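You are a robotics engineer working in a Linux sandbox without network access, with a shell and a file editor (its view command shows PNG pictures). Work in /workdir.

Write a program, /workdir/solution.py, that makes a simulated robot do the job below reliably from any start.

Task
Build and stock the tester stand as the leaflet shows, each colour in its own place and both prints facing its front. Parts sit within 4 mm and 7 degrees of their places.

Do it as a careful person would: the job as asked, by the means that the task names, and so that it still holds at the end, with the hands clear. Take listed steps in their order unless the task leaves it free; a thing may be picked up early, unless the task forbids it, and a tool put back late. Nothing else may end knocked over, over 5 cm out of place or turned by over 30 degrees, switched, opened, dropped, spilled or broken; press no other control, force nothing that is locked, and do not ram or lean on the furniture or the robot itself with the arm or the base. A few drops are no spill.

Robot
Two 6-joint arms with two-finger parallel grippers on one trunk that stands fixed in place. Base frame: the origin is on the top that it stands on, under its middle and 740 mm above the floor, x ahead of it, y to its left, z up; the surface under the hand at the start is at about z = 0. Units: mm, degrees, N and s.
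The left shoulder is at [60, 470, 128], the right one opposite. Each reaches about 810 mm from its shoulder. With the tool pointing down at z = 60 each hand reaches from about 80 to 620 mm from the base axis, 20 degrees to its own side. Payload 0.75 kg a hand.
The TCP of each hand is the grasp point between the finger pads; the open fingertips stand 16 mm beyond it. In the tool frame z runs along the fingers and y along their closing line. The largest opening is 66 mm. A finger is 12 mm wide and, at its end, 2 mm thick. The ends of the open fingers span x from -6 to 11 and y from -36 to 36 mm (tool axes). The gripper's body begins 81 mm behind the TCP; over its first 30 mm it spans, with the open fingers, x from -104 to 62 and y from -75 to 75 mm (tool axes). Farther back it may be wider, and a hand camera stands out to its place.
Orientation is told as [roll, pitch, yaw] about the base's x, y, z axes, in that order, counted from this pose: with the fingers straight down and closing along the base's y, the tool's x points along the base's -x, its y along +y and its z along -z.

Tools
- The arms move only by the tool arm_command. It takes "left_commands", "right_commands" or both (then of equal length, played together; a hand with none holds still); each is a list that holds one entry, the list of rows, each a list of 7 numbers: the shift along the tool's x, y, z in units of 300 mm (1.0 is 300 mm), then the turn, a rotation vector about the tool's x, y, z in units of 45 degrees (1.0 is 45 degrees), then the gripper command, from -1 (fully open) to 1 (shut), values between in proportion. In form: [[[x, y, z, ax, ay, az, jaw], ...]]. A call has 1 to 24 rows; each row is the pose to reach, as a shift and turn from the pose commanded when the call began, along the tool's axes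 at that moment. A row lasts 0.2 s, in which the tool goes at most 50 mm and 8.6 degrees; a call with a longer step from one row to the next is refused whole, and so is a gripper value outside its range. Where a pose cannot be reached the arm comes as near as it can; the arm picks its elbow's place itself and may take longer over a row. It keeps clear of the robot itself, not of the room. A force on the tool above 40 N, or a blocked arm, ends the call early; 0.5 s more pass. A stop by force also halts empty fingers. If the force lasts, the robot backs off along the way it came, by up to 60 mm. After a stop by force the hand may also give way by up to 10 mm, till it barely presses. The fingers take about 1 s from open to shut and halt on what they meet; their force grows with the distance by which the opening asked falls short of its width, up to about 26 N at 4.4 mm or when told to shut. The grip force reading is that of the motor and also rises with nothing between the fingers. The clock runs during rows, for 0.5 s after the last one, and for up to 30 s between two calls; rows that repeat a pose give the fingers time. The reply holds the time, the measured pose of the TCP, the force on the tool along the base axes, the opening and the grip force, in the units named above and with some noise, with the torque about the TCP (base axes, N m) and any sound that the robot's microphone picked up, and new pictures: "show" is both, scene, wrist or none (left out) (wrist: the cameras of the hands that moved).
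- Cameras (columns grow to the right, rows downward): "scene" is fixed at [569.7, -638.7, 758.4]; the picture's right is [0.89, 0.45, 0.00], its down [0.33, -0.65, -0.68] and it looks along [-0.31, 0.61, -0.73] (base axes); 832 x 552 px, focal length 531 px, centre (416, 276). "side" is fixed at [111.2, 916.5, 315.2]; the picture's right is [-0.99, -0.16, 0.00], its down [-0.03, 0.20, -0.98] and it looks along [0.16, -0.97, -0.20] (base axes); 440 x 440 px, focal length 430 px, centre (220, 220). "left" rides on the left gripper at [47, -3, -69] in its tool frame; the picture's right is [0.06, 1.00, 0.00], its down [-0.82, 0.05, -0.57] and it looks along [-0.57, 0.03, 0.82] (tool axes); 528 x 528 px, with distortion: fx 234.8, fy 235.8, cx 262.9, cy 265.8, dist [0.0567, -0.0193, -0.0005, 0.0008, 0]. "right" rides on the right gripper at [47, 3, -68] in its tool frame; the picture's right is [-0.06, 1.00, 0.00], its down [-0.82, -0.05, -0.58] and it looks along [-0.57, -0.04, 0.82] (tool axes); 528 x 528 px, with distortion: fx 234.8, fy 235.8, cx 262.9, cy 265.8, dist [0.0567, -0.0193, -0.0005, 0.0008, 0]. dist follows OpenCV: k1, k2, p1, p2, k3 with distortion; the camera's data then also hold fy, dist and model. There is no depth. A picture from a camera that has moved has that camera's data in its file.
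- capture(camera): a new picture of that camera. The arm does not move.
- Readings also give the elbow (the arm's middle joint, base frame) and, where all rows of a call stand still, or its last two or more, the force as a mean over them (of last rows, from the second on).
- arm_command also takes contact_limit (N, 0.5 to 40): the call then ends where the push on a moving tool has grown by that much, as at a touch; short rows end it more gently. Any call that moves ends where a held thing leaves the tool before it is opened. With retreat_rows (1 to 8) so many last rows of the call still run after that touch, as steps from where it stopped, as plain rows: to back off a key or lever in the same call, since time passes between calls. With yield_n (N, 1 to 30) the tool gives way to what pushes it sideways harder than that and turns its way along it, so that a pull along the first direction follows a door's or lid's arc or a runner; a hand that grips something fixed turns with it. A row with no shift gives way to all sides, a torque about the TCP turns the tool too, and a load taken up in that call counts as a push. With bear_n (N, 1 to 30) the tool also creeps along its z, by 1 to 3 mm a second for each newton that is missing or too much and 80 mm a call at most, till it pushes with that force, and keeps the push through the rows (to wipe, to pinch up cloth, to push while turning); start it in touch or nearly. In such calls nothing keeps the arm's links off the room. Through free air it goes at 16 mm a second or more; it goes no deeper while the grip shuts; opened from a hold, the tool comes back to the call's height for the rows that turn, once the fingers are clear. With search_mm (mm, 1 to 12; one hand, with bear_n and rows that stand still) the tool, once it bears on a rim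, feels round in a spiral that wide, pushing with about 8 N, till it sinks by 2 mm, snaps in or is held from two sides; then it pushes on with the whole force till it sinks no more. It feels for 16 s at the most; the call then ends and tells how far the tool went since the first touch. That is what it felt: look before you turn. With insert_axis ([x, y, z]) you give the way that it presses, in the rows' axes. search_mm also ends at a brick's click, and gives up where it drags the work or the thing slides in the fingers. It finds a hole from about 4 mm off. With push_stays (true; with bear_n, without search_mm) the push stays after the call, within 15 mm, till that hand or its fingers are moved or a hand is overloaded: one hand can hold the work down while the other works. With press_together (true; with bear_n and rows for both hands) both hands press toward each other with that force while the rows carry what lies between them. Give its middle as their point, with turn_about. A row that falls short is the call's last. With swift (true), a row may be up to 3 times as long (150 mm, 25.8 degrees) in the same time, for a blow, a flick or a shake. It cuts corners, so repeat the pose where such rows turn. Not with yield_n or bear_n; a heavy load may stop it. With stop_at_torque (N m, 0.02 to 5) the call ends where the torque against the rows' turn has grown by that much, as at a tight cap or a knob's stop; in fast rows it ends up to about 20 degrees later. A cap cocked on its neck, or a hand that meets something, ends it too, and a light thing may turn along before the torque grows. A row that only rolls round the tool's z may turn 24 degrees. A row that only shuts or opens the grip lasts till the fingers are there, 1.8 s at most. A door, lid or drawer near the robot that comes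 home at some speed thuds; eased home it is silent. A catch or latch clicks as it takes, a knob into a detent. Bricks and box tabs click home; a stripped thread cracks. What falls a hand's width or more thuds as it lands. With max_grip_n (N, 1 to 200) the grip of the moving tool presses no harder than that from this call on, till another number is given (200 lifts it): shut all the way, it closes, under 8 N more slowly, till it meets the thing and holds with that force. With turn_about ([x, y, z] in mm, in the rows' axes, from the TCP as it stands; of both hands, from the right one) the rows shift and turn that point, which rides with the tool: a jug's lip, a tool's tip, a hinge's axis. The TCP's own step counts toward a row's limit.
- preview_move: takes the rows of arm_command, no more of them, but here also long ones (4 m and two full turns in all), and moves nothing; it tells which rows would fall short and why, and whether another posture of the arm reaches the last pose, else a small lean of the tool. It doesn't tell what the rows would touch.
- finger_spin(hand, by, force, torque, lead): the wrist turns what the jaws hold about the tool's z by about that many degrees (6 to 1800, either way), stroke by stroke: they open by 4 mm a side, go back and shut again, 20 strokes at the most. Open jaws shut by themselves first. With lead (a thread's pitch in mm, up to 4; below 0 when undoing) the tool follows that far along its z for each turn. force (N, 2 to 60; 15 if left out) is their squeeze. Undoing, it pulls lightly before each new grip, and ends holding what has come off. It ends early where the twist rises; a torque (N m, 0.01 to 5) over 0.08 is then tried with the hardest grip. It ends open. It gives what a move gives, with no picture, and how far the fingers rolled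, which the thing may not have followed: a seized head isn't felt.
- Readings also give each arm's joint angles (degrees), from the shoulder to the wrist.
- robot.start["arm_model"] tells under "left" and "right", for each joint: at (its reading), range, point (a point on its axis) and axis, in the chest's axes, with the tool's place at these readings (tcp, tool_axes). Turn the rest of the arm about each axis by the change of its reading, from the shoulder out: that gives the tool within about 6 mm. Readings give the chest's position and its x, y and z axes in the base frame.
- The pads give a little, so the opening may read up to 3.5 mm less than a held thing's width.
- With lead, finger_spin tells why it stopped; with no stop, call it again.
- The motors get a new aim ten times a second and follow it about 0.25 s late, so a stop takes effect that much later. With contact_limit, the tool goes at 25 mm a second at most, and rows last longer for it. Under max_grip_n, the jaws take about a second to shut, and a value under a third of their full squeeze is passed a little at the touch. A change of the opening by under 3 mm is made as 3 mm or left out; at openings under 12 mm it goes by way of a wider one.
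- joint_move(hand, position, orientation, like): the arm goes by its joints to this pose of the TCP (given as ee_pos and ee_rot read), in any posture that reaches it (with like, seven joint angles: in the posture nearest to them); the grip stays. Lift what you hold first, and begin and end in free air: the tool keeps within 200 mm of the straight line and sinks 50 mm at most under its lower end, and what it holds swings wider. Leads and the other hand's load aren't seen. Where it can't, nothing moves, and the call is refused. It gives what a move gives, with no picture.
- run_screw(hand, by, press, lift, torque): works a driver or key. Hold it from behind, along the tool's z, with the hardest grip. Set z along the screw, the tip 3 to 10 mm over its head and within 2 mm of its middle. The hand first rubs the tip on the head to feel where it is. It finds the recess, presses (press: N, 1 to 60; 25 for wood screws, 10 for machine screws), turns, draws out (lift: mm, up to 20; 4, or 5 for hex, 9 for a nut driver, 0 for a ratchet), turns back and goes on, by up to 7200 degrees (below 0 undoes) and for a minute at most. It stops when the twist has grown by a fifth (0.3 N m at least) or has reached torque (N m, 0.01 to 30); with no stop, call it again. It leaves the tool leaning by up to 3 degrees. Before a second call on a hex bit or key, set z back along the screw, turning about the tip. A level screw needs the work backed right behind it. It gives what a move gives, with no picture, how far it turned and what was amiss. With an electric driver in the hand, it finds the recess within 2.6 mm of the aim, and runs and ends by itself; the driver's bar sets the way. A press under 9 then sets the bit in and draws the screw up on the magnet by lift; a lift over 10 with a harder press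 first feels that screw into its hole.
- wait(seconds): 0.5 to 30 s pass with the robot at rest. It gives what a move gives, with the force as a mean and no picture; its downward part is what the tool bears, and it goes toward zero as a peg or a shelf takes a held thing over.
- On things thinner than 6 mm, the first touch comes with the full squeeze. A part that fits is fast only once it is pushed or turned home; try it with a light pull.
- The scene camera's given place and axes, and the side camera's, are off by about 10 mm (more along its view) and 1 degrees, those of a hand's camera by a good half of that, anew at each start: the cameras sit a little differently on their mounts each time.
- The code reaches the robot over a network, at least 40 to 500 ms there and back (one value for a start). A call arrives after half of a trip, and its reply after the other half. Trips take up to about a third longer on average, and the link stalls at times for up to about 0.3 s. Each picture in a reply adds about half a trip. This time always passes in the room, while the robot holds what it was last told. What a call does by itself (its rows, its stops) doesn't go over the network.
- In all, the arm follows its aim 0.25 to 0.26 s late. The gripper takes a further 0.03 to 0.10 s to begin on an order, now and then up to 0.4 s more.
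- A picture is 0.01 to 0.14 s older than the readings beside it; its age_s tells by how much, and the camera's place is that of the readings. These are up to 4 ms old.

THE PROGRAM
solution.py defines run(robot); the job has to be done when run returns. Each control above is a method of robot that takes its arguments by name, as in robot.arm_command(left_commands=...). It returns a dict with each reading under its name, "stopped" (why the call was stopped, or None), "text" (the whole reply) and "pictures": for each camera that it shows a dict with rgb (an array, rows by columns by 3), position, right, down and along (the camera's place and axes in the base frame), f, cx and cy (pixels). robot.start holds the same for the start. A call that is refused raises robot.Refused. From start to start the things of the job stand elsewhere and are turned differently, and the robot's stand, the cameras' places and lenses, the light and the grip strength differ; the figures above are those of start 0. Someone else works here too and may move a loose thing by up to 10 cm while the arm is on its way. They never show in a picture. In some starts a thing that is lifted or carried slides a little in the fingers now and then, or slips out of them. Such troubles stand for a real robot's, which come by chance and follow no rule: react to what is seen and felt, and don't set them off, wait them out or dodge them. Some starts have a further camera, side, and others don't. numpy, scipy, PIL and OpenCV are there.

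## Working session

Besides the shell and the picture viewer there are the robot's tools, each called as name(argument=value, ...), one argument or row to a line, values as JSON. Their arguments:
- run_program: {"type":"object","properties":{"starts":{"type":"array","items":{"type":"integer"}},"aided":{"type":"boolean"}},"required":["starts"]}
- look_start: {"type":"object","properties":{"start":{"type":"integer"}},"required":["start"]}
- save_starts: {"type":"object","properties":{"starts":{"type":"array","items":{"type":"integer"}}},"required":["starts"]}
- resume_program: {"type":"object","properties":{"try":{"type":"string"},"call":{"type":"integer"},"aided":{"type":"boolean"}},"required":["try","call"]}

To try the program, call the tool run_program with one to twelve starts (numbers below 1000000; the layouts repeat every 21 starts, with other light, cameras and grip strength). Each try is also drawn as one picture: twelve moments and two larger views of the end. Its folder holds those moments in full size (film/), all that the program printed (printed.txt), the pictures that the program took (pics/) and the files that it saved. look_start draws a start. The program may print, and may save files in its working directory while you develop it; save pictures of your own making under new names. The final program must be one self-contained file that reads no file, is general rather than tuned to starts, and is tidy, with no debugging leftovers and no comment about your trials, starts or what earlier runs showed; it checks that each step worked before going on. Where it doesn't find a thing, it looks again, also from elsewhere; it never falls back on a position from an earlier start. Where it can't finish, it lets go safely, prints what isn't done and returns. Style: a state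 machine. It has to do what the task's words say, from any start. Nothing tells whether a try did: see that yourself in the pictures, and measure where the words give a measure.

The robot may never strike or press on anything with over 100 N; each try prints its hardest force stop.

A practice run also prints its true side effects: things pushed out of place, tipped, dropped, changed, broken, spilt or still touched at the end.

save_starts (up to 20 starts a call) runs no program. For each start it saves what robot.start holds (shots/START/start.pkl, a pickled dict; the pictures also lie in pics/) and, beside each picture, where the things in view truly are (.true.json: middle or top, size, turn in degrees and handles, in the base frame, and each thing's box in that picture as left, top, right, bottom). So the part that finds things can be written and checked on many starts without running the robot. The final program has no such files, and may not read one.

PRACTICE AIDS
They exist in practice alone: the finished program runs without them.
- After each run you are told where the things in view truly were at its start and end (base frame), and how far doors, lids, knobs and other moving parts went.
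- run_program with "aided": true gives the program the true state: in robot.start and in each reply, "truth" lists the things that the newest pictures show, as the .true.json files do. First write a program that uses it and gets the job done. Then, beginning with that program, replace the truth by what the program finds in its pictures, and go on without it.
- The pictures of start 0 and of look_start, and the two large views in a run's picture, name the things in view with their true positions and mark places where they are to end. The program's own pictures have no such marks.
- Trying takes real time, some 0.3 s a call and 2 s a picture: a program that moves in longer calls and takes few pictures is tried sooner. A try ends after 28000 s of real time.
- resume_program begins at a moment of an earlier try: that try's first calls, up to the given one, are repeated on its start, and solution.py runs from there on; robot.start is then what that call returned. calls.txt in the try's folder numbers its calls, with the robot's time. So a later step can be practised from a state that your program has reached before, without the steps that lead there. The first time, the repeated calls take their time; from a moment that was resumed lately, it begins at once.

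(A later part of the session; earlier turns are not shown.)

```bash
cd /workdir && cat dev/src/50_parts.py dev/src/60_find.py
```

```text
# ---------------------------------------------------------------- the kit
# Plinth frame: origin under its middle, x along the lipstick row, -y toward its front.
# Every part has its origin in the middle of its underside and the plinth's axes when it is in its place.

PLINTH_TOP = 22.0
ROW_Y, HEADER_Y, STRIP_Y, POT_Y, PANEL_X = 18.0, 64.0, -68.0, -38.0, 104.0
LIPSTICK_X, POT_X = np.arange(6) * 31 - 77.5, np.array([-68.0, 0, 68])
SLOT_FLOOR, STRIP_FLOOR, DECK_LEVEL, LIPSTICK_FLOOR, POT_FLOOR = 6.0, 12.0, 62.0, 17.0, 16.0
PLINTH_BLOCK = block(232, 154, 0, PLINTH_TOP)

PLINTH_RIM = rim_edges(0, 0, 232, 154, PLINTH_TOP, WHITE, is_hole=False)
PLINTH_SLOTS = np.vstack([rim_edges(0, y, 171, 4.6, PLINTH_TOP - 1.3, WHITE) for y in (HEADER_Y, STRIP_Y)]
                         + [rim_edges(x, ROW_Y, 6.6, 56.8, PLINTH_TOP - 1.3, WHITE) for x in (-PANEL_X, PANEL_X)])
PLINTH_POCKETS = np.vstack([rim_edges(x, ROW_Y, 21.8, 21.8, PLINTH_TOP - 1.3, WHITE, 0.3) for x in LIPSTICK_X]
                           + [circle_edges(x, POT_Y, 20.8, PLINTH_TOP - 1.3, WHITE, 0.3) for x in POT_X])
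DECK_HOLES = np.vstack([rim_edges(x, 0, 20.2, 20.2, 4.7, RED, 0.6) for x in LIPSTICK_X]
                       + [rim_edges(x, 0, 7.2, 21.2, 4.7, RED, 0.6) for x in (-PANEL_X, PANEL_X)])

# Rack frame: origin under its middle, x from the side panels toward the header card.
RACK_BLOCK = block(220, 195, 0, 16)
RACK_PLACES = {"first side panel": planar(-70.5, -40, -90, 4), "second side panel": planar(-70.5, 40, -90, 4),
               "front strip": planar(19.5, 0, -90, 4), "header card": planar(94.5, 0, -90, 4)}
REST_HEIGHT = 14.0
REST_SOLIDS = [block(136, 12, -14, 0), block(12, 80, -14, 0, -62), block(12, 80, -14, 0, 62)]

# Leaflet frame: origin at the middle of its foot, x away from the reader.
LEAFLET_SOLIDS = [block(50, 424, 0, 326, 23).at(turn(y=35)), block(130, 424, 0, 100, 135)]
LEAFLET_PAGE = shift(z=2.5) @ turn(y=35) @ turn(z=-90) @ turn(x=90)
PLAN_ON_LEAFLET = LEAFLET_PAGE @ shift(134.5, 42.8) @ np.diag([0.457, 0.433, 1, 1])


def level_outline(solid, eye, contrast):
    edges = box_edges(solid, eye, contrast)
    return edges[edges[:, 5] == 0]


def plinth_outline(eye):
    return level_outline(PLINTH_BLOCK, eye, (-0.5, 0, 0.8))


def plinth_edges(eye):
    rim = PLINTH_RIM.copy()
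    rim[wall_slant(rim, eye) > 0, 12] = 0.3
    holes = np.vstack([PLINTH_SLOTS, PLINTH_POCKETS])
    slant = wall_slant(holes, eye)
    return np.vstack([rim, holes[(slant > -0.9) & (slant < np.where(holes[:, 12] < 1, 0.25, 0.7))]])


def rack_edges(eye):
    return level_outline(RACK_BLOCK, eye, BLUISH)


def leaflet_edges(eye):
    """The leaflet's foot, and the plinth, deck and pots in its view from above."""
    foot = placed_edges(line_edge((-210, 0, 0), (210, 0, 0), (0, 1, 0), WHITE), LEAFLET_PAGE)
    plan = [rim_edges(0, 0, 232, 154, 0, DARK, is_hole=False), rim_edges(0, ROW_Y, 232, 56, 0, RED, is_hole=False),
            *(circle_edges(x, POT_Y, 22, 0, DARK, is_hole=False) for x in POT_X)]
    plan = placed_edges(np.vstack(plan), PLAN_ON_LEAFLET)
    plan[:, 3:6] /= norm(plan[:, 3:6])[:, None]
    return np.vstack([foot, plan])


def pinch(point, azimuth, tilt):
    """The tool's pose on a part that it pinches at this point."""
    return shift(*point) @ attitudes([azimuth], [tilt])[0] @ shift(*-PINCH)


def skimming(grip, level):
    """The grip, raised or lowered till the fingertips just clear this level."""
    tips = apply(grip, [(x, 0, FINGER_SECTIONS[-1, 0]) for x in FINGER_SECTIONS[-1, 1:3]])
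    return shift(z=level + 1 - tips[:, 2].min()) @ grip


def tilt_cost(tilt):
    """Small tilts are best, and those that turn the camera toward the part's side."""
    return (abs(tilt + 5) / 20) ** 2 * (2 if tilt > 0 else 1)


class Hold:
    """One way to pinch a part: the tool's poses on it, each with a cost, and the width between the pads.

    The margin is the room beside each pad when the fingers come, the slack when they leave.
    A shallow hold takes a flat part from what it lies on, with the fingertips down on that.
    """

    def __init__(self, width, margin, slack, choices, is_shallow=False):
        self.width, self.is_shallow = width, is_shallow
        self.taking, self.leaving = width + 2 * margin, width + 2 * slack
        self.grips, self.costs = (np.array(column) for column in zip(*choices))

    @functools.cache
    def turned(self, angle):
        """For each grip, the index of the grip that it becomes when the part is turned by this angle."""
        return abs((turn(z=angle) @ self.grips)[:, None] - self.grips).sum((2, 3)).argmin(1)


class Kind:
    """What all parts of one sort have in common."""

    solids, symmetries, holds = (), (0,), ()
    # How deep the part sinks into its place, and how much its sideways offset in a picture of the hand counts.
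    depth, sway = PLINTH_TOP - SLOT_FLOOR, 0.5
    # How far above its place it may seem to stop, by the arm's readings, and still be let go.
    shortfall = 8.0

    def skin(self):
        return np.vstack([solid.surface(14) for solid in self.solids])

    def edges(self, eye, colour):
        raise NotImplementedError

    def cocked(self, side, rise):
        """The part turned about the end of its underside on this side, so that the other end is up by the rise."""
        half = self.solids[0].half[:2]
        end = side * np.eye(3)[half.argmax()]
        return shift(*end * half.max()) @ turn(*np.cross(UP, end) * rise / (2 * half.max()) / DEG) @ shift(*-end * half.max())


class Panel(Kind):
    solids, symmetries, sway = (block(6, 56, 0, 56), block(6, 20, 56, 68)), (0, 180), 0.0
    holds = (Hold(6, 6, 4, [(pinch((0, 0, 40), azimuth, tilt), tilt_cost(tilt))
                            for azimuth in (90, -90) for tilt in range(-60, 41, 10)]),
             Hold(56, 5, 5, [(shift(z=28) @ turn(y=side) @ turn(z=spin) @ skimming(pinch((x, 0, 0), 0, tilt), -3),
                              30 + abs(x) + tilt_cost(tilt) / 4)
                             for side in (90, -90) for spin in (0, 90, 180, 270) for x in ((-19, 19) if spin % 180 else (0,))
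                             for tilt in ((-20, 0, 20) if x else (-40, -33, -25, -10, 10, 25, 33, 40))], is_shallow=True))

    def edges(self, eye, colour):
        body = box_edges(self.solids[0], eye, DARK, bevel=0.4, creases=0.8, step=2.5, is_glossy=True)
        tab = box_edges(self.solids[1], eye, DARK, bevel=1.0, creases=0.3, step=2.5, is_glossy=True)
        body = body[~self.solids[1].hides(eye, body[:, :3], 0.8)]
        tab = tab[(tab[:, 2] > 58) & ((tab[:, 2] > 66) | ~self.solids[0].hides(eye, 3 * tab[:, :3] - 2 * eye, 0.8))]
        tab[self.solids[0].hides(eye, 3 * tab[:, :3] - 2 * eye), 9:13] = (*ANY, 0.3)
        edges = np.vstack([body, tab])
        edges[abs(edges[:, 3]) > 0.9, 12] *= 2.5
        return edges


class Deck(Kind):
    solids, symmetries, depth = (block(232, 56, 0, 6),), (0, 180), 12.0
    holds = (Hold(56, 5, 5, [(pinch((x, 0, -5), azimuth, tilt), abs(x) / 8 + tilt_cost(tilt))
                             for azimuth in (0, 180) for x in (0, -18, 18, -36, 36) for tilt in range(-40, 31, 10)]),
             Hold(10.8, 4, 3, [(skimming(pinch((x, 0, 3), azimuth, tilt), 0), 20 + abs(x) / 4 + abs(tilt) / 3)
                               for azimuth in (90, -90) for x in (0, -31, 31) for tilt in range(-30, 31, 10)], is_shallow=True))

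    def edges(self, eye, colour):
        holes = DECK_HOLES.copy()
        slant = wall_slant(holes, eye)
        holes[slant > 0, 2] = 1.3
        return np.vstack([box_edges(self.solids[0], eye, RED, bevel=0.6), holes[abs(slant) < 0.9]])


class Lipstick(Kind):
    solids, symmetries = (block(19, 19, 0, 74),), (0, 90, 180, 270)
    depth = DECK_LEVEL + 6 - LIPSTICK_FLOOR
    holds = (Hold(19, 5, 2, [(pinch((0, 0, z), azimuth, tilt), cost + tilt_cost(tilt))
                             for azimuth in symmetries for z, cost in ((59, 0), (63, 3))
                             for tilt in (-80, -70, -60, -50, -40, -30, -20, -10, 0, 15, 30, 45, 55)]),
             Hold(19, 5, 4, [(shift(z=z) @ turn(z=side) @ turn(y=90) @ pinch((0, 0, -1), azimuth, tilt), 20 + abs(z - 37) / 5 + tilt_cost(tilt))
                             for side in symmetries for azimuth in (0, 180) for z in (37, 15, 59) for tilt in (-25, 0, 20)]))

    def edges(self, eye, colour):
        edges = box_edges(block(18.6, 18.6, 0, 73.8), eye, ANY, bevel=1.8, creases=1.0, step=2)
        edges[edges[:, 5] != 0, 12] *= 0.5
        edges[(edges[:, 2] < 17) & (edges[:, 12] > 0.4), 9:12] = DARK
        edges[(edges[:, 2] < 2) & (edges[:, 5] == 0), 12] = 0.4
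        band = rim_edges(0, 0, 19, 19, 18, DARK, 1.5, step=2)
        band = band[(band[:, 6:9] * (eye - band[:, :3])).sum(1) > 0.1 * norm(eye)]
        band[:, 6:9] = -UP
        return np.vstack([edges, band])


class Pot(Kind):
    solids, symmetries = (block(40, 40, 0, 28, is_round=True),), range(0, 360, 15)
    depth, shortfall = PLINTH_TOP - POT_FLOOR, 3.0
    holds = (Hold(40, 5, 2.5, [(pinch((0, 0, 15), azimuth, tilt), tilt_cost(tilt))
                               for azimuth in symmetries for tilt in range(-50, 31, 10)]),)
    CONTRASTS = dict(green=(-0.8, 0.7, 0), yellow=(0.35, 0.4, -0.85), blue=(-0.7, 0, 0.7))

    def edges(self, eye, colour):
        top, lower = (circle_edges(0, 0, radius, z, self.CONTRASTS[colour], is_hole=False, count=60)
                      for radius, z in ((19.7, 27.3), (19.9, 15.7)))
        return np.where(wall_slant(top, eye)[:, None] > 0, lower, top)


class Card(Kind):
    """A white board whose print is on its -y face."""

    sway, shortfall = 0.0, 4.5

    def __init__(self, height, bite, floor):
        self.height, self.depth = height, PLINTH_TOP - floor
        self.solids = (block(170, 4, 0, height),)
        self.holds = (Hold(4, 6, 4, [(pinch((x, 0, height - bite), azimuth, tilt), abs(x) / 25 + tilt_cost(tilt))
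                                     for azimuth in (0, 180) for x in (0, -34, 34, -60, 60) for tilt in range(-50, 41, 10)]),)

    def edges(self, eye, colour):
        edges = box_edges(self.solids[0], eye, BRIGHT, creases=1.0, step=7.0)
        is_crease = ~edges[:, 9:12].any(1)
        if abs(eye[1]) < 25:
            # Seen edge-on, only the ends of its top tell where the card is within its own plane.
            edges[(abs(edges[:, 4]) > 0.5) & (edges[:, 2] > 1), 9:13] = (-0.3, 0.2, 0.7, 8.0)
        on_print = (edges[:, 1] < 0) & (abs(edges[:, 4]) < 0.5) & (eye[1] < -2)
        edges[on_print, 6:9] = (self.solids[0].place[:3, 3] - edges[on_print, :3]) * [1, 0, 1] * (1 - abs(edges[on_print, 3:6]))
        edges[on_print, 6:9] /= norm(edges[on_print, 6:9])[:, None]
        edges[on_print, 9:12] = RED
        return edges[on_print | ~is_crease]


PANEL, DECK, LIPSTICK, POT, HEADER, STRIP = Panel(), Deck(), Lipstick(), Pot(), Card(135, 20, SLOT_FLOOR), Card(36, 14, STRIP_FLOOR)
RACK_KINDS = dict(zip(RACK_PLACES, (PANEL, PANEL, STRIP, HEADER)))


class Part:
    """One part of the kit. Its place is in the base frame, None while it is lost.

    Its seat is where it belongs and its socket where it sits now, if it does, both in the plinth's frame.
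    Its home is its place in the rack, if it comes from there.
    """

    def __init__(self, name, kind, place=None, colour=None, seat=None):
        self.name, self.kind, self.place, self.colour, self.seat = name, kind, place, colour, seat
        self.socket = self.home = self.last_seen = None
        self.setbacks = 0

    @property
    def is_seated(self):
        return self.socket is not None and norm(self.socket[:3, 3] - self.seat[:3, 3]) < 6

    def solids(self, place=None):
        place = self.place if place is None else place
        return [] if place is None else [solid.at(place) for solid in self.kind.solids]

    def edges(self, eye):
        return self.kind.edges(eye, self.colour)


def kit(lipstick_colours, pot_colours):
    """The parts in the order of the leaflet's steps."""
    return [Part("first side panel", PANEL, seat=shift(-PANEL_X, ROW_Y, SLOT_FLOOR)),
            Part("second side panel", PANEL, seat=shift(PANEL_X, ROW_Y, SLOT_FLOOR)),
            Part("lipstick deck", DECK, seat=shift(0, ROW_Y, DECK_LEVEL)),
            *(Part(colour + " lipstick", LIPSTICK, colour=colour, seat=shift(x, ROW_Y, LIPSTICK_FLOOR))
              for colour, x in zip(lipstick_colours, LIPSTICK_X)),
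            *(Part(colour + " balm pot", POT, colour=colour, seat=shift(x, POT_Y, POT_FLOOR)) for colour, x in zip(pot_colours, POT_X)),
            Part("header card", HEADER, seat=shift(0, HEADER_Y, SLOT_FLOOR)),
            Part("front strip", STRIP, seat=shift(0, STRIP_Y, STRIP_FLOOR))]


def group_edges(eye, base_edges, members, shown):
    """The edges of a base and of the shown parts on it that the parts, given with their poses on it, leave in sight."""
    groups = [(None, base_edges)] + [(part, placed_edges(part.edges(apply(inv(place), eye)), place))
                                     for part, place in members if part.kind in shown]
    return np.vstack([edges[in_sight(eye, edges[:, :3], [solid for part, place in members if part is not owner
                                                         for solid in part.solids(place)])] for owner, edges in groups])

# ---------------------------------------------------------------- finding things

def best_placements(evidence, grid, inside, yaws, count):
    """Slides a shape over a map of evidence for and against it; `inside` weighs points of the shape's frame."""
    cell = grid[0, 1, 0] - grid[0, 0, 0]
    reach = int(160 / cell) * cell
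    around = ground_grid((-reach, reach + 1), (-reach, reach + 1), 0, cell)
    scores = np.array([cv2.filter2D(evidence.astype(np.float32), -1, inside(apply(turn(z=-yaw), around)).astype(np.float32),
                                    borderType=cv2.BORDER_CONSTANT) for yaw in yaws])
    found = []
    for _ in range(count):
        k, row, column = np.unravel_index(scores.argmax(), scores.shape)
        found.append(planar(*grid[row, column, :2], yaws[k]))
        near = abs((yaws - yaws[k] + 90) % 180 - 90) < 25
        scores[near[:, None, None] & (norm(grid - grid[row, column]) < 35)] = -np.inf
    return found


def rectangle(width, depth, border):
    def inside(points):
        excess = np.maximum(abs(points[..., 0]) - width / 2, abs(points[..., 1]) - depth / 2)
        return np.where(excess < 0, 1.0, np.where(excess < border, -1.0, 0.0))
    return inside


def leeway(camera, place, mm, degrees, slack):
    """The covariance of a thing that stands on the table, seen by a camera whose own pose is a little off."""
    level = moved(spread((mm, mm, 0.01), (0.01, 0.01, degrees)), pose(place[:3, :3].T))
    return level + moved(spread(*slack), inv(place) @ camera)


def find_plinth(view, occluders=()):
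    """Searches the whole view for the plinth, though the hand may be tilted well off its reading."""
    grid = ground_grid((20, 560), (-280, 320), PLINTH_TOP, 4)
    wrist = apply(view.arm.tool(view.q), (0, 0, -view.arm.chain.hand))
    for roll, pitch in sorted(itertools.product((0, -5, 5, -10, 10), repeat=2), key=norm)[:13]:
        camera = shift(*wrist) @ turn(roll, pitch) @ shift(*-wrist) @ view.camera
        colours, valid = view.colours_at(grid, camera)
        ratio = (colours + 2) / view.table
        evidence = np.clip(np.minimum(np.log(ratio[..., 2] / ratio[..., 0]) - 0.25, ratio[..., 1] - 0.7) * 8, -1, 1) * valid
        matches = []
        for guess in best_placements(evidence, grid, rectangle(232, 154, 20), np.arange(0, 180, 5), 2):
            covariance = leeway(camera, guess, 15, 6, (10, 5))
            rough = match_edges(view, camera, plinth_outline, guess, covariance, (30, 20, 14, 9, 6), occluders).place
            for flip in (turn(), turn(z=180)):
                matches.append(match_edges(view, camera, plinth_edges, guess @ flip, moved(covariance, flip),
                                           (10, 7, 5, 3, 2, 2), occluders, start=rough @ flip))
        best = max(matches, key=lambda match: match.support * min(match.count, 250))
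        if best.support > 0.88 and best.count > 150:
            best.place = view.camera @ inv(camera) @ best.place
            return best
    return None


def find_in_hand(view, arm, slides, pivots=(0,)):
    """How the held part sits in the hand; it may have slid down by these lengths and pivoted between the pads."""
    part, mount = arm.held, arm.mount()
    best, merit = None, -np.inf
    for slide, pivot in itertools.product(slides, pivots):
        grip = shift(z=slide) @ arm.grip @ shift(*PINCH) @ turn(y=pivot) @ shift(*-PINCH)
        covariance = (moved(spread((0.7, 0.15, 0.7), (0.5, 0.5 if len(pivots) == 1 else 2, 0.4)), grip @ shift(*PINCH))
                      + moved(spread(0.15, 0.1), grip @ mount) + spread((0, 0, 1), 0))
        match = match_edges(view, mount, part.edges, inv(grip), covariance, (4, 3, 2))
        if match.clarity - 0.004 * (abs(slide) + abs(pivot)) > merit:
            best, merit = match, match.clarity - 0.004 * (abs(slide) + abs(pivot))
    return best


def calibrate(arms, sightings, plinth):
    """Finds the arms' joint errors, their cameras' mounts and the plinth's place from views of the plinth.

    A sighting is a view, the plinth's pose in its camera's frame and the covariance of that pose.
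    Returns the plinth's place and how badly each sighting fits, in standard deviations.
    """
    size = len(Arm.CALIBRATION_SPREAD)
    groups = []
    for index, arm in enumerate(arms):
        own = [k for k, sighting in enumerate(sightings) if sighting[0].arm is arm]
        if own:
            seen = np.array([sightings[k][1] for k in own])
            noise = [sightings[k][2] + moved(spread(0.25, 0.05), inv(sightings[k][1])) for k in own]
            groups.append((index, own, np.array([sightings[k][0].q for k in own]), seen, inv(np.linalg.cholesky(noise))))

    def misses(unknowns):
        result = np.zeros((len(sightings), 6))
        for index, own, q, seen, whiten in groups:
            calibration = unknowns[index * size:(index + 1) * size] * Arm.CALIBRATION_SPREAD
            cameras = arms[index].tool(q, calibration) @ arms[index].mount(calibration)
            result[own] = (whiten @ untwist(inv(cameras @ seen) @ planar(*unknowns[-3:]))[..., None])[..., 0]
        return result

    def residuals(unknowns):
        result = misses(unknowns)
        return np.r_[(result / (1 + (result ** 2).mean(1, keepdims=True) / 4) ** 0.25).ravel(), unknowns[:-3]]

    first = np.r_[np.concatenate([arm.calibration / Arm.CALIBRATION_SPREAD for arm in arms]), plinth[:2, 3], yaw_of(plinth)]
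    unknowns = least_squares(residuals, first, method="lm").x
    for index, arm in enumerate(arms):
        arm.calibration = unknowns[index * size:(index + 1) * size] * Arm.CALIBRATION_SPREAD
    return planar(*unknowns[-3:]), norm(misses(unknowns)) / np.sqrt(6)
```

```bash
cd /workdir && cat dev/src/65_survey.py dev/src/67_fallen.py
```

```text
# ---------------------------------------------------------------- finding the kit in several views

TABLE = ((-70, 640), (-560, 430))
CLEAR = 0.44
LIPSTICK_TINTS = dict(beige=(-0.03, 0.05, 0.04), pink=(0.0, 0.42, 0.52), orange=(-0.43, 0.63, -0.33),
                      red=(-0.68, 1.0, 0.35), purple=(-0.52, 0.38, 0.92), brown=(-0.9, 0.2, 0.1))
POT_TINTS = dict(green=(-0.16, -0.62, -0.06), yellow=(0.0, -0.05, -0.58), blue=(-0.1, -0.58, 0.7))
DECK_TINT, RACK_TINT = (-0.14, 0.56, 0.54), (-0.18, -0.22, 0.38)
PRINT_TINT, PAPER_TINT = (-0.35, 0.62, 0.48), (0.15, -0.17, 0.26)


def tint_distance(tints, reference):
    return norm((tints - reference) * [0.45, 1, 1])


def likeness(reference, width=0.18):
    return lambda tints: np.exp(-0.5 * (tint_distance(tints, reference) / width) ** 2)


def darkness(tints):
    return np.clip((-tints[..., 0] - 0.35) / 0.5, 0, 1)


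def evidence_maps(views, grid, judges, occluders):
    """For each judge, what the views together say of each grid point, from 0 to 1; nearer views count for more."""
    totals, weights = np.zeros((len(judges),) + grid.shape[:-1]), np.full(grid.shape[:-1], 0.25)
    for view in views:
        distance = norm(grid - view.camera[:3, 3])
        near = distance < 600
        if near.any():
            tints, valid = view.tints_at(grid[near], occluders)
            near[near] = valid
            worth = (300 / np.maximum(distance[near], 200)) ** 2
            totals[:, near] += worth * np.array([judge(tints[valid]) for judge in judges])
            weights[near] += worth
    return totals / weights


def spots(evidence, grid, radius, count, occluders):
    """The places of the most distinct round patches of evidence that lie clear of the solids."""
    cell = grid[0, 1, 0] - grid[0, 0, 0]
    smooth = cv2.GaussianBlur(evidence, (0, 0), 0.5 * radius / cell)
    ring = np.round(2 * radius / cell * np.array([(np.cos(a), np.sin(a)) for a in np.arange(12) * np.pi / 6])).astype(int)
    scores = smooth - np.sort([np.roll(smooth, step, (0, 1)) for step in ring], 0)[-4:].mean(0)
    for solid in occluders:
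        scores[solid.distance(grid) < radius] = 0
    found = []
    while len(found) < count and scores.max() > 0.02:
        point = grid[np.unravel_index(scores.argmax(), scores.shape)]
        found.append(planar(*point[:2]))
        scores[norm(grid - point) < 2 * radius] = 0
    return found


def best_views(views, model, place, occluders, count):
    """The views that show most of the model's edges, and show them largest."""
    def worth(view):
        camera = view.camera
        edges = visible_edges(model, camera, place, occluders)
        valid = view.colours_at(apply(place, edges[:, :3]), camera)[1] if len(edges) else np.zeros(0)
        share = valid.sum() / len(model(apply(inv(place), camera[:3, 3])))
        return (share > 0.4) * share ** 2 / max(norm(camera[:3, 3] - place[:3, 3]), 200)
    corners = apply(place, model(np.array([0, 0, 300.0]))[::7, :3])
    views = sorted(views, key=lambda view: -view.colours_at(corners)[1].mean() / norm(view.camera[:3, 3] - place[:3, 3]))
    rated = sorted(((worth(view), view) for view in views[:2 * count + 2]), key=lambda pair: -pair[0])
    return [view for value, view in rated[:count] if value > 0.35 * rated[0][0]]


def fit_standing(views, model, guesses, mm, degrees, occluders, reaches=(8, 5, 3, 2)):
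    """Fits a thing that stands level to the best of the views. Returns its place and how clearly it shows there."""
    def fit(view, guess, mm, degrees, reaches):
        return match_edges(view, view.camera, model, guess, leeway(view.camera, guess, mm, degrees, (1, 0.25)), reaches, occluders)

    views = best_views(views, model, guesses[0], occluders, 4)
    if not views:
        return guesses[0], 0.0
    height = guesses[0][2, 3]
    first = max((fit(view, guess, mm, degrees, reaches) for view in views[:2] for guess in guesses), key=lambda match: match.clarity)
    place = levelled(first.place, height)
    matches = [fit(view, place, 1.5, degrees / 3, (4, 3, 2)) for view in views]
    clarities = np.array([match.clarity for match in matches])
    mean = np.average([untwist(inv(place) @ match.place) for match in matches], 0, clarities ** 3 + 1e-9)
    return levelled(place @ twist(mean), height), clarities.mean()


def stocked_rack_edges(eye):
    members = [(Part(name, kind), RACK_PLACES[name]) for name, kind in RACK_KINDS.items()]
    edges = group_edges(eye, rack_edges(eye), members, RACK_KINDS.values())
    return edges[(edges[:, 2] > 18) | (edges[:, 9:12] == BLUISH).all(1)]


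def clearest(fits):
    """The place of the clearest of these fits, if it is clear enough."""
    place, clarity = max(fits, key=lambda fit: fit[1], default=(None, 0))
    return place if clarity > CLEAR else None


def find_rack(views, occluders):
    grid = ground_grid(*TABLE, 16, 5)
    evidence = evidence_maps(views, grid, [likeness(RACK_TINT)], occluders)[0] - 0.15
    guess = best_placements(evidence, grid, rectangle(220, 195, 20), np.arange(0, 180, 5), 1)[0]
    return clearest(fit_standing(views, stocked_rack_edges, [guess @ planar(x, 0, yaw) for x in (0, 12, -12)], 10, 4,
                                 occluders, (16, 10, 6, 3, 2)) for yaw in (0, 90, 180, 270))


def with_print_in_front(views, card, occluders):
    """The card's pose, turned round if need be so that its -y face is the printed one."""
    def redness(place):
        points = apply(place, [(x, -2, card.kind.height * share) for x in range(-70, 71, 20) for share in (0.6, 0.75, 0.9)])
        facing = [view for view in views if apply(inv(place), view.camera[:3, 3])[1] < -60]
        seen = [tints[valid, 1] for tints, valid in (view.tints_at(points, occluders) for view in facing) if valid.any()]
        return np.median(np.concatenate(seen)) if seen else PRINT_TINT[1] / 3
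    return max((card.place, card.place @ turn(z=180)), key=redness)


def find_deck(views, occluders, area):
    grid = ground_grid(*area, REST_HEIGHT + 6, 4)
    evidence = evidence_maps(views, grid, [likeness(DECK_TINT)], occluders)[0] - 0.15
    guesses = best_placements(evidence, grid, rectangle(232, 56, 12), np.arange(0, 180, 3), 2)
    return clearest(fit_standing(views, Part("deck", DECK).edges, [shift(z=REST_HEIGHT) @ guess], 6, 3, occluders, (12, 8, 5, 3, 2))
                    for guess in guesses)


def find_stand(views, model, occluders, area):
    """Searches for the plinth with all that already stands on it."""
    grid = ground_grid(*area, PLINTH_TOP, 4)
    evidence = evidence_maps(views, grid, [likeness(PAPER_TINT, 0.25), likeness(DECK_TINT)], occluders).sum(0) - 0.3
    guesses = best_placements(evidence, grid, rectangle(232, 154, 20), np.arange(0, 180, 5), 3)
    return clearest(fit_standing(views, model, [guess @ planar(0, y, yaw) for y in (0, 14, -14)], 12, 5, occluders, (20, 12, 7, 4, 2))
                    for guess in guesses for yaw in (0, 180))


def on_plan(xs, ys):
    """Where places of the plinth are drawn on the leaflet."""
    return apply(PLAN_ON_LEAFLET, [(x, y, 0) for x in xs for y in ys])


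def find_leaflet(view):
    """Looks for the red bar amid grey paper that the leaflet's view from above shows."""
    shifts = ground_grid((380, 620), (-260, 260), 0, 3).reshape(-1, 1, 3)
    along = np.linspace(-100, 100, 9)
    bar, bar_valid = view.tints_at(shifts + on_plan(along, (ROW_Y - 19, ROW_Y + 19)))
    paper, paper_valid = view.tints_at(shifts + np.vstack([on_plan(along, (62, 75)), on_plan((-132, 132), (-50, 0, 20, 40)),
                                                           on_plan((-104, -34, 34, 104), (-25, -50))]))
    scores = ((likeness(PRINT_TINT, 0.3)(bar) * bar_valid).mean(1) * (likeness(PAPER_TINT, 0.25)(paper) * paper_valid).mean(1))
    pivot = shift(*on_plan([0], [0])[0])
    guesses = [shift(*shifts[scores.argmax(), 0]) @ pivot @ turn(z=yaw) @ inv(pivot) for yaw in (0, -3, 3, -6, 6)]
    matches = [match_edges(view, view.camera, leaflet_edges, guess, leeway(view.camera, guess, 8, 3, (1, 0.25)), (6, 4, 3, 2, 2))
               for guess in guesses]
    return max(matches, key=lambda match: match.clarity)


def read_colours(view, leaflet, xs, y, references):
    """The names of the colours drawn at these places of the plinth, or None if they are not plain to see."""
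    seen = [view.tints_at(apply(leaflet, on_plan((x - 3, x, x + 3), (y - 3, y, y + 3)))) for x in xs]
    if not all(valid.all() for _, valid in seen):
        return None
    tints = np.array([np.median(tints, 0) for tints, _ in seen])
    distances = tint_distance(tints[:, None], np.array(list(references.values())))
    rows, columns = linear_sum_assignment(distances)
    return [list(references)[column] for column in columns] if distances[rows, columns].max() < 0.45 else None


def find_pot(views, pot, occluders, area):
    grid = ground_grid(*area, 25, 4)
    evidence = evidence_maps(views, grid, [likeness(POT_TINTS[pot.colour])], occluders)[0]
    return clearest(fit_standing(views, pot.edges, [guess], 5, 0.1, occluders) for guess in spots(evidence, grid, 20, 2, occluders))


def lipstick_colour(views, place, occluders):
    """The name of the colour of the cap at this place, if it has one of the kit's."""
    points = apply(place, [(x, y, z) for x in (-3, 3) for y in (-3, 3) for z in (42, 52, 62, 70)])
    near = [view for view in views if norm(view.camera[:3, 3] - points[0]) < 500]
    seen = [tints[valid] for tints, valid in (view.tints_at(points, occluders) for view in near) if valid.any()]
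    if not seen:
        return None
    distances = {name: tint_distance(np.median(np.vstack(seen), 0), tint) for name, tint in LIPSTICK_TINTS.items()}
    return min(distances, key=distances.get) if min(distances.values()) < 0.4 else None


def find_lipstick(views, lipstick, occluders, area):
    """Looks for a dark foot under a cap of the right colour."""
    grid = ground_grid(*area, 7, 3)
    foot = evidence_maps(views, grid, [darkness], occluders)[0]
    cap = evidence_maps(views, grid + 55 * UP, [likeness(LIPSTICK_TINTS[lipstick.colour], 0.25)], occluders)[0]
    evidence = np.sqrt(cv2.GaussianBlur(foot, (0, 0), 2) * cap)
    for guess in spots(evidence, grid, 11, 8, occluders):
        place, clarity = fit_standing(views, lipstick.edges, [guess @ turn(z=yaw) for yaw in (0, 30, 60)], 5, 15, occluders)
        if clarity > CLEAR + 0.03 and lipstick_colour(views, place, occluders) == lipstick.colour:
            return place
    return None


# ---------------------------------------------------------------- finding a part that lies anyhow

def colour_zones(part):
    """The part's pieces of one colour each, with the judge of that colour."""
    kind = part.kind
    if kind is LIPSTICK:
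        return [([block(19, 19, 0, 18)], darkness), ([block(19, 19, 20, 74)], likeness(LIPSTICK_TINTS[part.colour], 0.25))]
    if kind is POT:
        return [([block(40, 40, 15, 28, is_round=True)], likeness(POT_TINTS[part.colour], 0.25))]
    if isinstance(kind, Card):
        return [(kind.solids, lambda tints: np.maximum(likeness(PAPER_TINT)(tints), likeness(PRINT_TINT, 0.3)(tints)))]
    return [(kind.solids, darkness if kind is PANEL else likeness(DECK_TINT, 0.25))]


def probes(solids, others):
    """Points just inside and just outside the edges of these solids, with weights for and against their colour."""
    def along_edges(solid, grow):
        half = np.maximum(solid.half + grow, 0.1)
        points = Solid(np.eye(4), half).surface(max(solid.half.max() / 5, 7))
        points = points[np.isclose(abs(points), half).sum(1) > 1]
        if solid.is_round:
            points[:, :2] *= half[0] / norm(points[:, :2])[:, None]
        return apply(solid.place, points)

    inside, outside = (np.vstack([along_edges(solid, grow) for solid in solids]) for grow in (-3, 4))
    outside = outside[np.min([solid.distance(outside) for solid in others], 0) > 3]
    return np.vstack([inside, outside]), np.r_[np.full(len(inside), 1 / len(inside)), np.full(len(outside), -1 / len(outside))]


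def about(centre, rotations, positions):
    """Poses that have these rotations and put the centre at these positions."""
    poses = np.tile(np.eye(4), (len(positions), 1, 1))
    poses[:, :3, :3] = rotations
    poses[:, :3, 3] = positions - rotations @ centre
    return poses


class ColourVolume:
    """Where in space the views show a part's colours."""

    def __init__(self, views, part, occluders, area):
        self.part, self.zones, self.size = part, colour_zones(part), part.kind.solids[0].half.max()
        self.voxel = max(3.0, self.size / 20)
        self.grid = np.array([ground_grid(*area, z, self.voxel) for z in np.arange(0, min(2 * self.size + 50, 170), self.voxel)])
        self.evidence = evidence_maps(views, self.grid, [judge for _, judge in self.zones],
                                      [solid.at(shift(z=-4)) for solid in occluders])
        self.probes = [probes(solids, part.kind.solids) for solids, _ in self.zones]
        self.random = np.random.default_rng(0)

    def merits(self, poses):
        """For each pose, from 0 to 1, how well the part fills its colours there and no more than these."""
        result = 1.0
        for evidence, (points, weights) in zip(self.evidence, self.probes):
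            voxels = (poses[:, :3, :3] @ points.T + (poses[:, :3, 3] - self.grid[0, 0, 0])[..., None]) / self.voxel
            result = result * np.maximum(map_coordinates(evidence, np.moveaxis(voxels, 1, 0)[::-1], order=1) @ weights, 0.01)
        return result ** (1 / len(self.zones))

    def climbed(self, poses, mm):
        """The poses, each bettered by a few random steps of about this length."""
        centre = self.part.kind.solids[0].place[:3, 3]
        for _ in range(3):
            trials = np.repeat(poses, 12, 0)
            steps = self.random.normal(size=(2, len(trials), 3)) * mm * (np.arange(len(trials)) % 12 > 0)[:, None]
            trials = about(centre, Rotation.from_rotvec(steps[0] / self.size).as_matrix() @ trials[:, :3, :3],
                           trials[:, :3, :3] @ centre + trials[:, :3, 3] + steps[1])
            poses = trials[self.merits(trials).reshape(-1, 12).argmax(1) + 12 * np.arange(len(poses))]
        return poses

    def likely_poses(self, count):
        """The best poses that differ clearly from each other."""
        kind, evidence = self.part.kind, self.evidence[0]
        chances = (evidence - gaussian_filter(evidence, 0.6 * self.size / self.voxel)).clip(0).ravel() ** 2 + 1e-12
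        positions = self.grid.reshape(-1, 3)[self.random.choice(len(chances), 12000, p=chances / chances.sum())]
        angles = self.random.uniform(-180, 180, (len(positions), 3))
        angles[::2, :2] = np.round(angles[::2, :2] / 90) * 90
        poses = about(self.zones[0][0][0].place[:3, 3], Rotation.from_euler("xyz", angles, degrees=True).as_matrix(), positions)
        for kept, mm in ((400, 0.15 * self.size), (150, 4), (60, 2), (60, 1)):
            poses = self.climbed(poses[np.argsort(-self.merits(poses))[:kept]], mm)
        distinct = []
        for place in poses[np.argsort(-self.merits(poses))]:
            skins = [apply(inv(other) @ place, kind.skin) for other in distinct]
            if all(np.min([solid.distance(skin) for solid in kind.solids], 0).max() > 6 + self.size / 12 for skin in skins):
                distinct.append(place)
        return distinct[:count]


def fit_jointly(views, part, guess, covariance, occluders):
    """Fits the part to several views at once. Returns its place and how clearly it shows there."""
    sights = [(view, view.camera) for view in views]
    place = match_in_views(sights, part.edges, guess, covariance, (8, 5, 4, 3, 3), occluders).place
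    return place, np.mean([match_edges(view, camera, part.edges, place, leeway(camera, place, 0.5, 0.5, (1, 0.25)),
                                       (3, 2), occluders).clarity for view, camera in sights])


def flattened(part, place):
    """The part at this place, turned about its middle till its lowest face is level."""
    axis = abs(place[2, :3]).argmax()
    normal, centre = place[:3, axis] * np.sign(place[2, axis]), part.kind.solids[0].place[:3, 3]
    righting = Rotation.align_vectors([UP], [normal])[0].as_matrix()
    return about(centre, righting @ place[:3, :3], apply(place, [centre]))[0]


def laid_flat(part, place, supports):
    """The part's pose if it rests with a face on the table or on the support under it; None if it is far from that."""
    if abs(place[2, :3]).max() < np.cos(15 * DEG):
        return None
    flat = flattened(part, place)
    points = apply(flat, part.kind.skin)
    bottom = points[:, 2].min()
    tops = [(solid, solid.place[2, 3] + solid.half[2]) for solid in supports if solid.place[2, 2] > 0.999]
    level = max([0] + [top for solid, top in tops
                       if top < bottom + 8 and (solid.distance(points * [1, 1, 0] + (top - 1) * UP) < 0).mean() > 0.02])
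    return shift(z=level - bottom) @ flat if bottom < level + 6 else None


def fit_lying(views, part, guess, occluders):
    """Fits a part that may lie flat or be propped on something. Returns its place and how clearly it shows there."""
    views = best_views(views, part.edges, guess, occluders, 5)
    if len(views) < 2:
        return guess, 0.0
    body = part.kind.solids[0]
    if part.kind is DECK and guess[2, 2] < 0:
        guess = guess @ body.place @ turn(x=180) @ inv(body.place)
    levers = np.maximum(np.roll(body.half, 1), np.roll(body.half, 2))
    place, clarity = fit_jointly(views, part, guess, moved(spread(4, 300 / levers), body.place), occluders)
    flat = laid_flat(part, place, occluders)
    if flat is not None:
        level = moved(spread((3, 3, 0.02), (0.01, 0.01, 4)), body.place @ pose(flat[:3, :3].T))
        flat, flat_clarity = fit_jointly(views, part, flat, level, occluders)
        if flat_clarity > clarity - 0.07:
            return flat, flat_clarity
    return place, clarity - 0.03


def could_rest(part, place, solids):
    """Whether the part would have its lowest end on something broad there, and not be inside something else."""
    points = apply(place, part.kind.skin)
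    lowest = points[points[:, 2] < points[:, 2].min() + 3]
    gaps = [lowest[:, 2].min()] + [solid.distance(lowest).min() for solid in solids if solid.half[:2].min() > 5]
    return min(gaps) < 7 and (np.min([solid.distance(points) for solid in solids], 0) < 1.5).mean() < 0.55


def find_lying(views, part, occluders, area):
    """The place of a part that lies anyhow, if both its colours and its edges show there."""
    volume, body = ColourVolume(views, part, occluders, area), part.kind.solids[0]
    guesses = [guess for guess in volume.likely_poses(8) if could_rest(part, shift(z=-3) @ guess, occluders)
               or could_rest(part, shift(z=4) @ guess, occluders)][:3]
    if part.kind is PANEL and guesses:
        guesses += [guesses[0] @ body.place @ turn(x=angle) @ inv(body.place) for angle in (90, 180, 270)]
    best, most = None, 0.15
    for guess in guesses:
        place, clarity = fit_lying(views, part, guess, occluders)
        merit = volume.merits(volume.climbed(place[None], 0.7))[0] * clarity
        DBG(part,place,clarity,merit,could_rest(part, place, occluders))
        if clarity > CLEAR and merit > most and could_rest(part, place, occluders):
            best, most = place, merit
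    return best


def find_lost(views, part, stations, occluders, area):
    """Looks for a part at the stations where it may stand in a slot, then standing on the table, then lying anyhow."""
    place = clearest(fit_standing(views, part.edges, [station], 1.5, 1, occluders, (4, 3, 2)) for station in stations)
    if place is None and part.kind in (POT, LIPSTICK):
        place = (find_pot if part.kind is POT else find_lipstick)(views, part, occluders, area)
    return find_lying(views, part, occluders, area) if place is None else place
```

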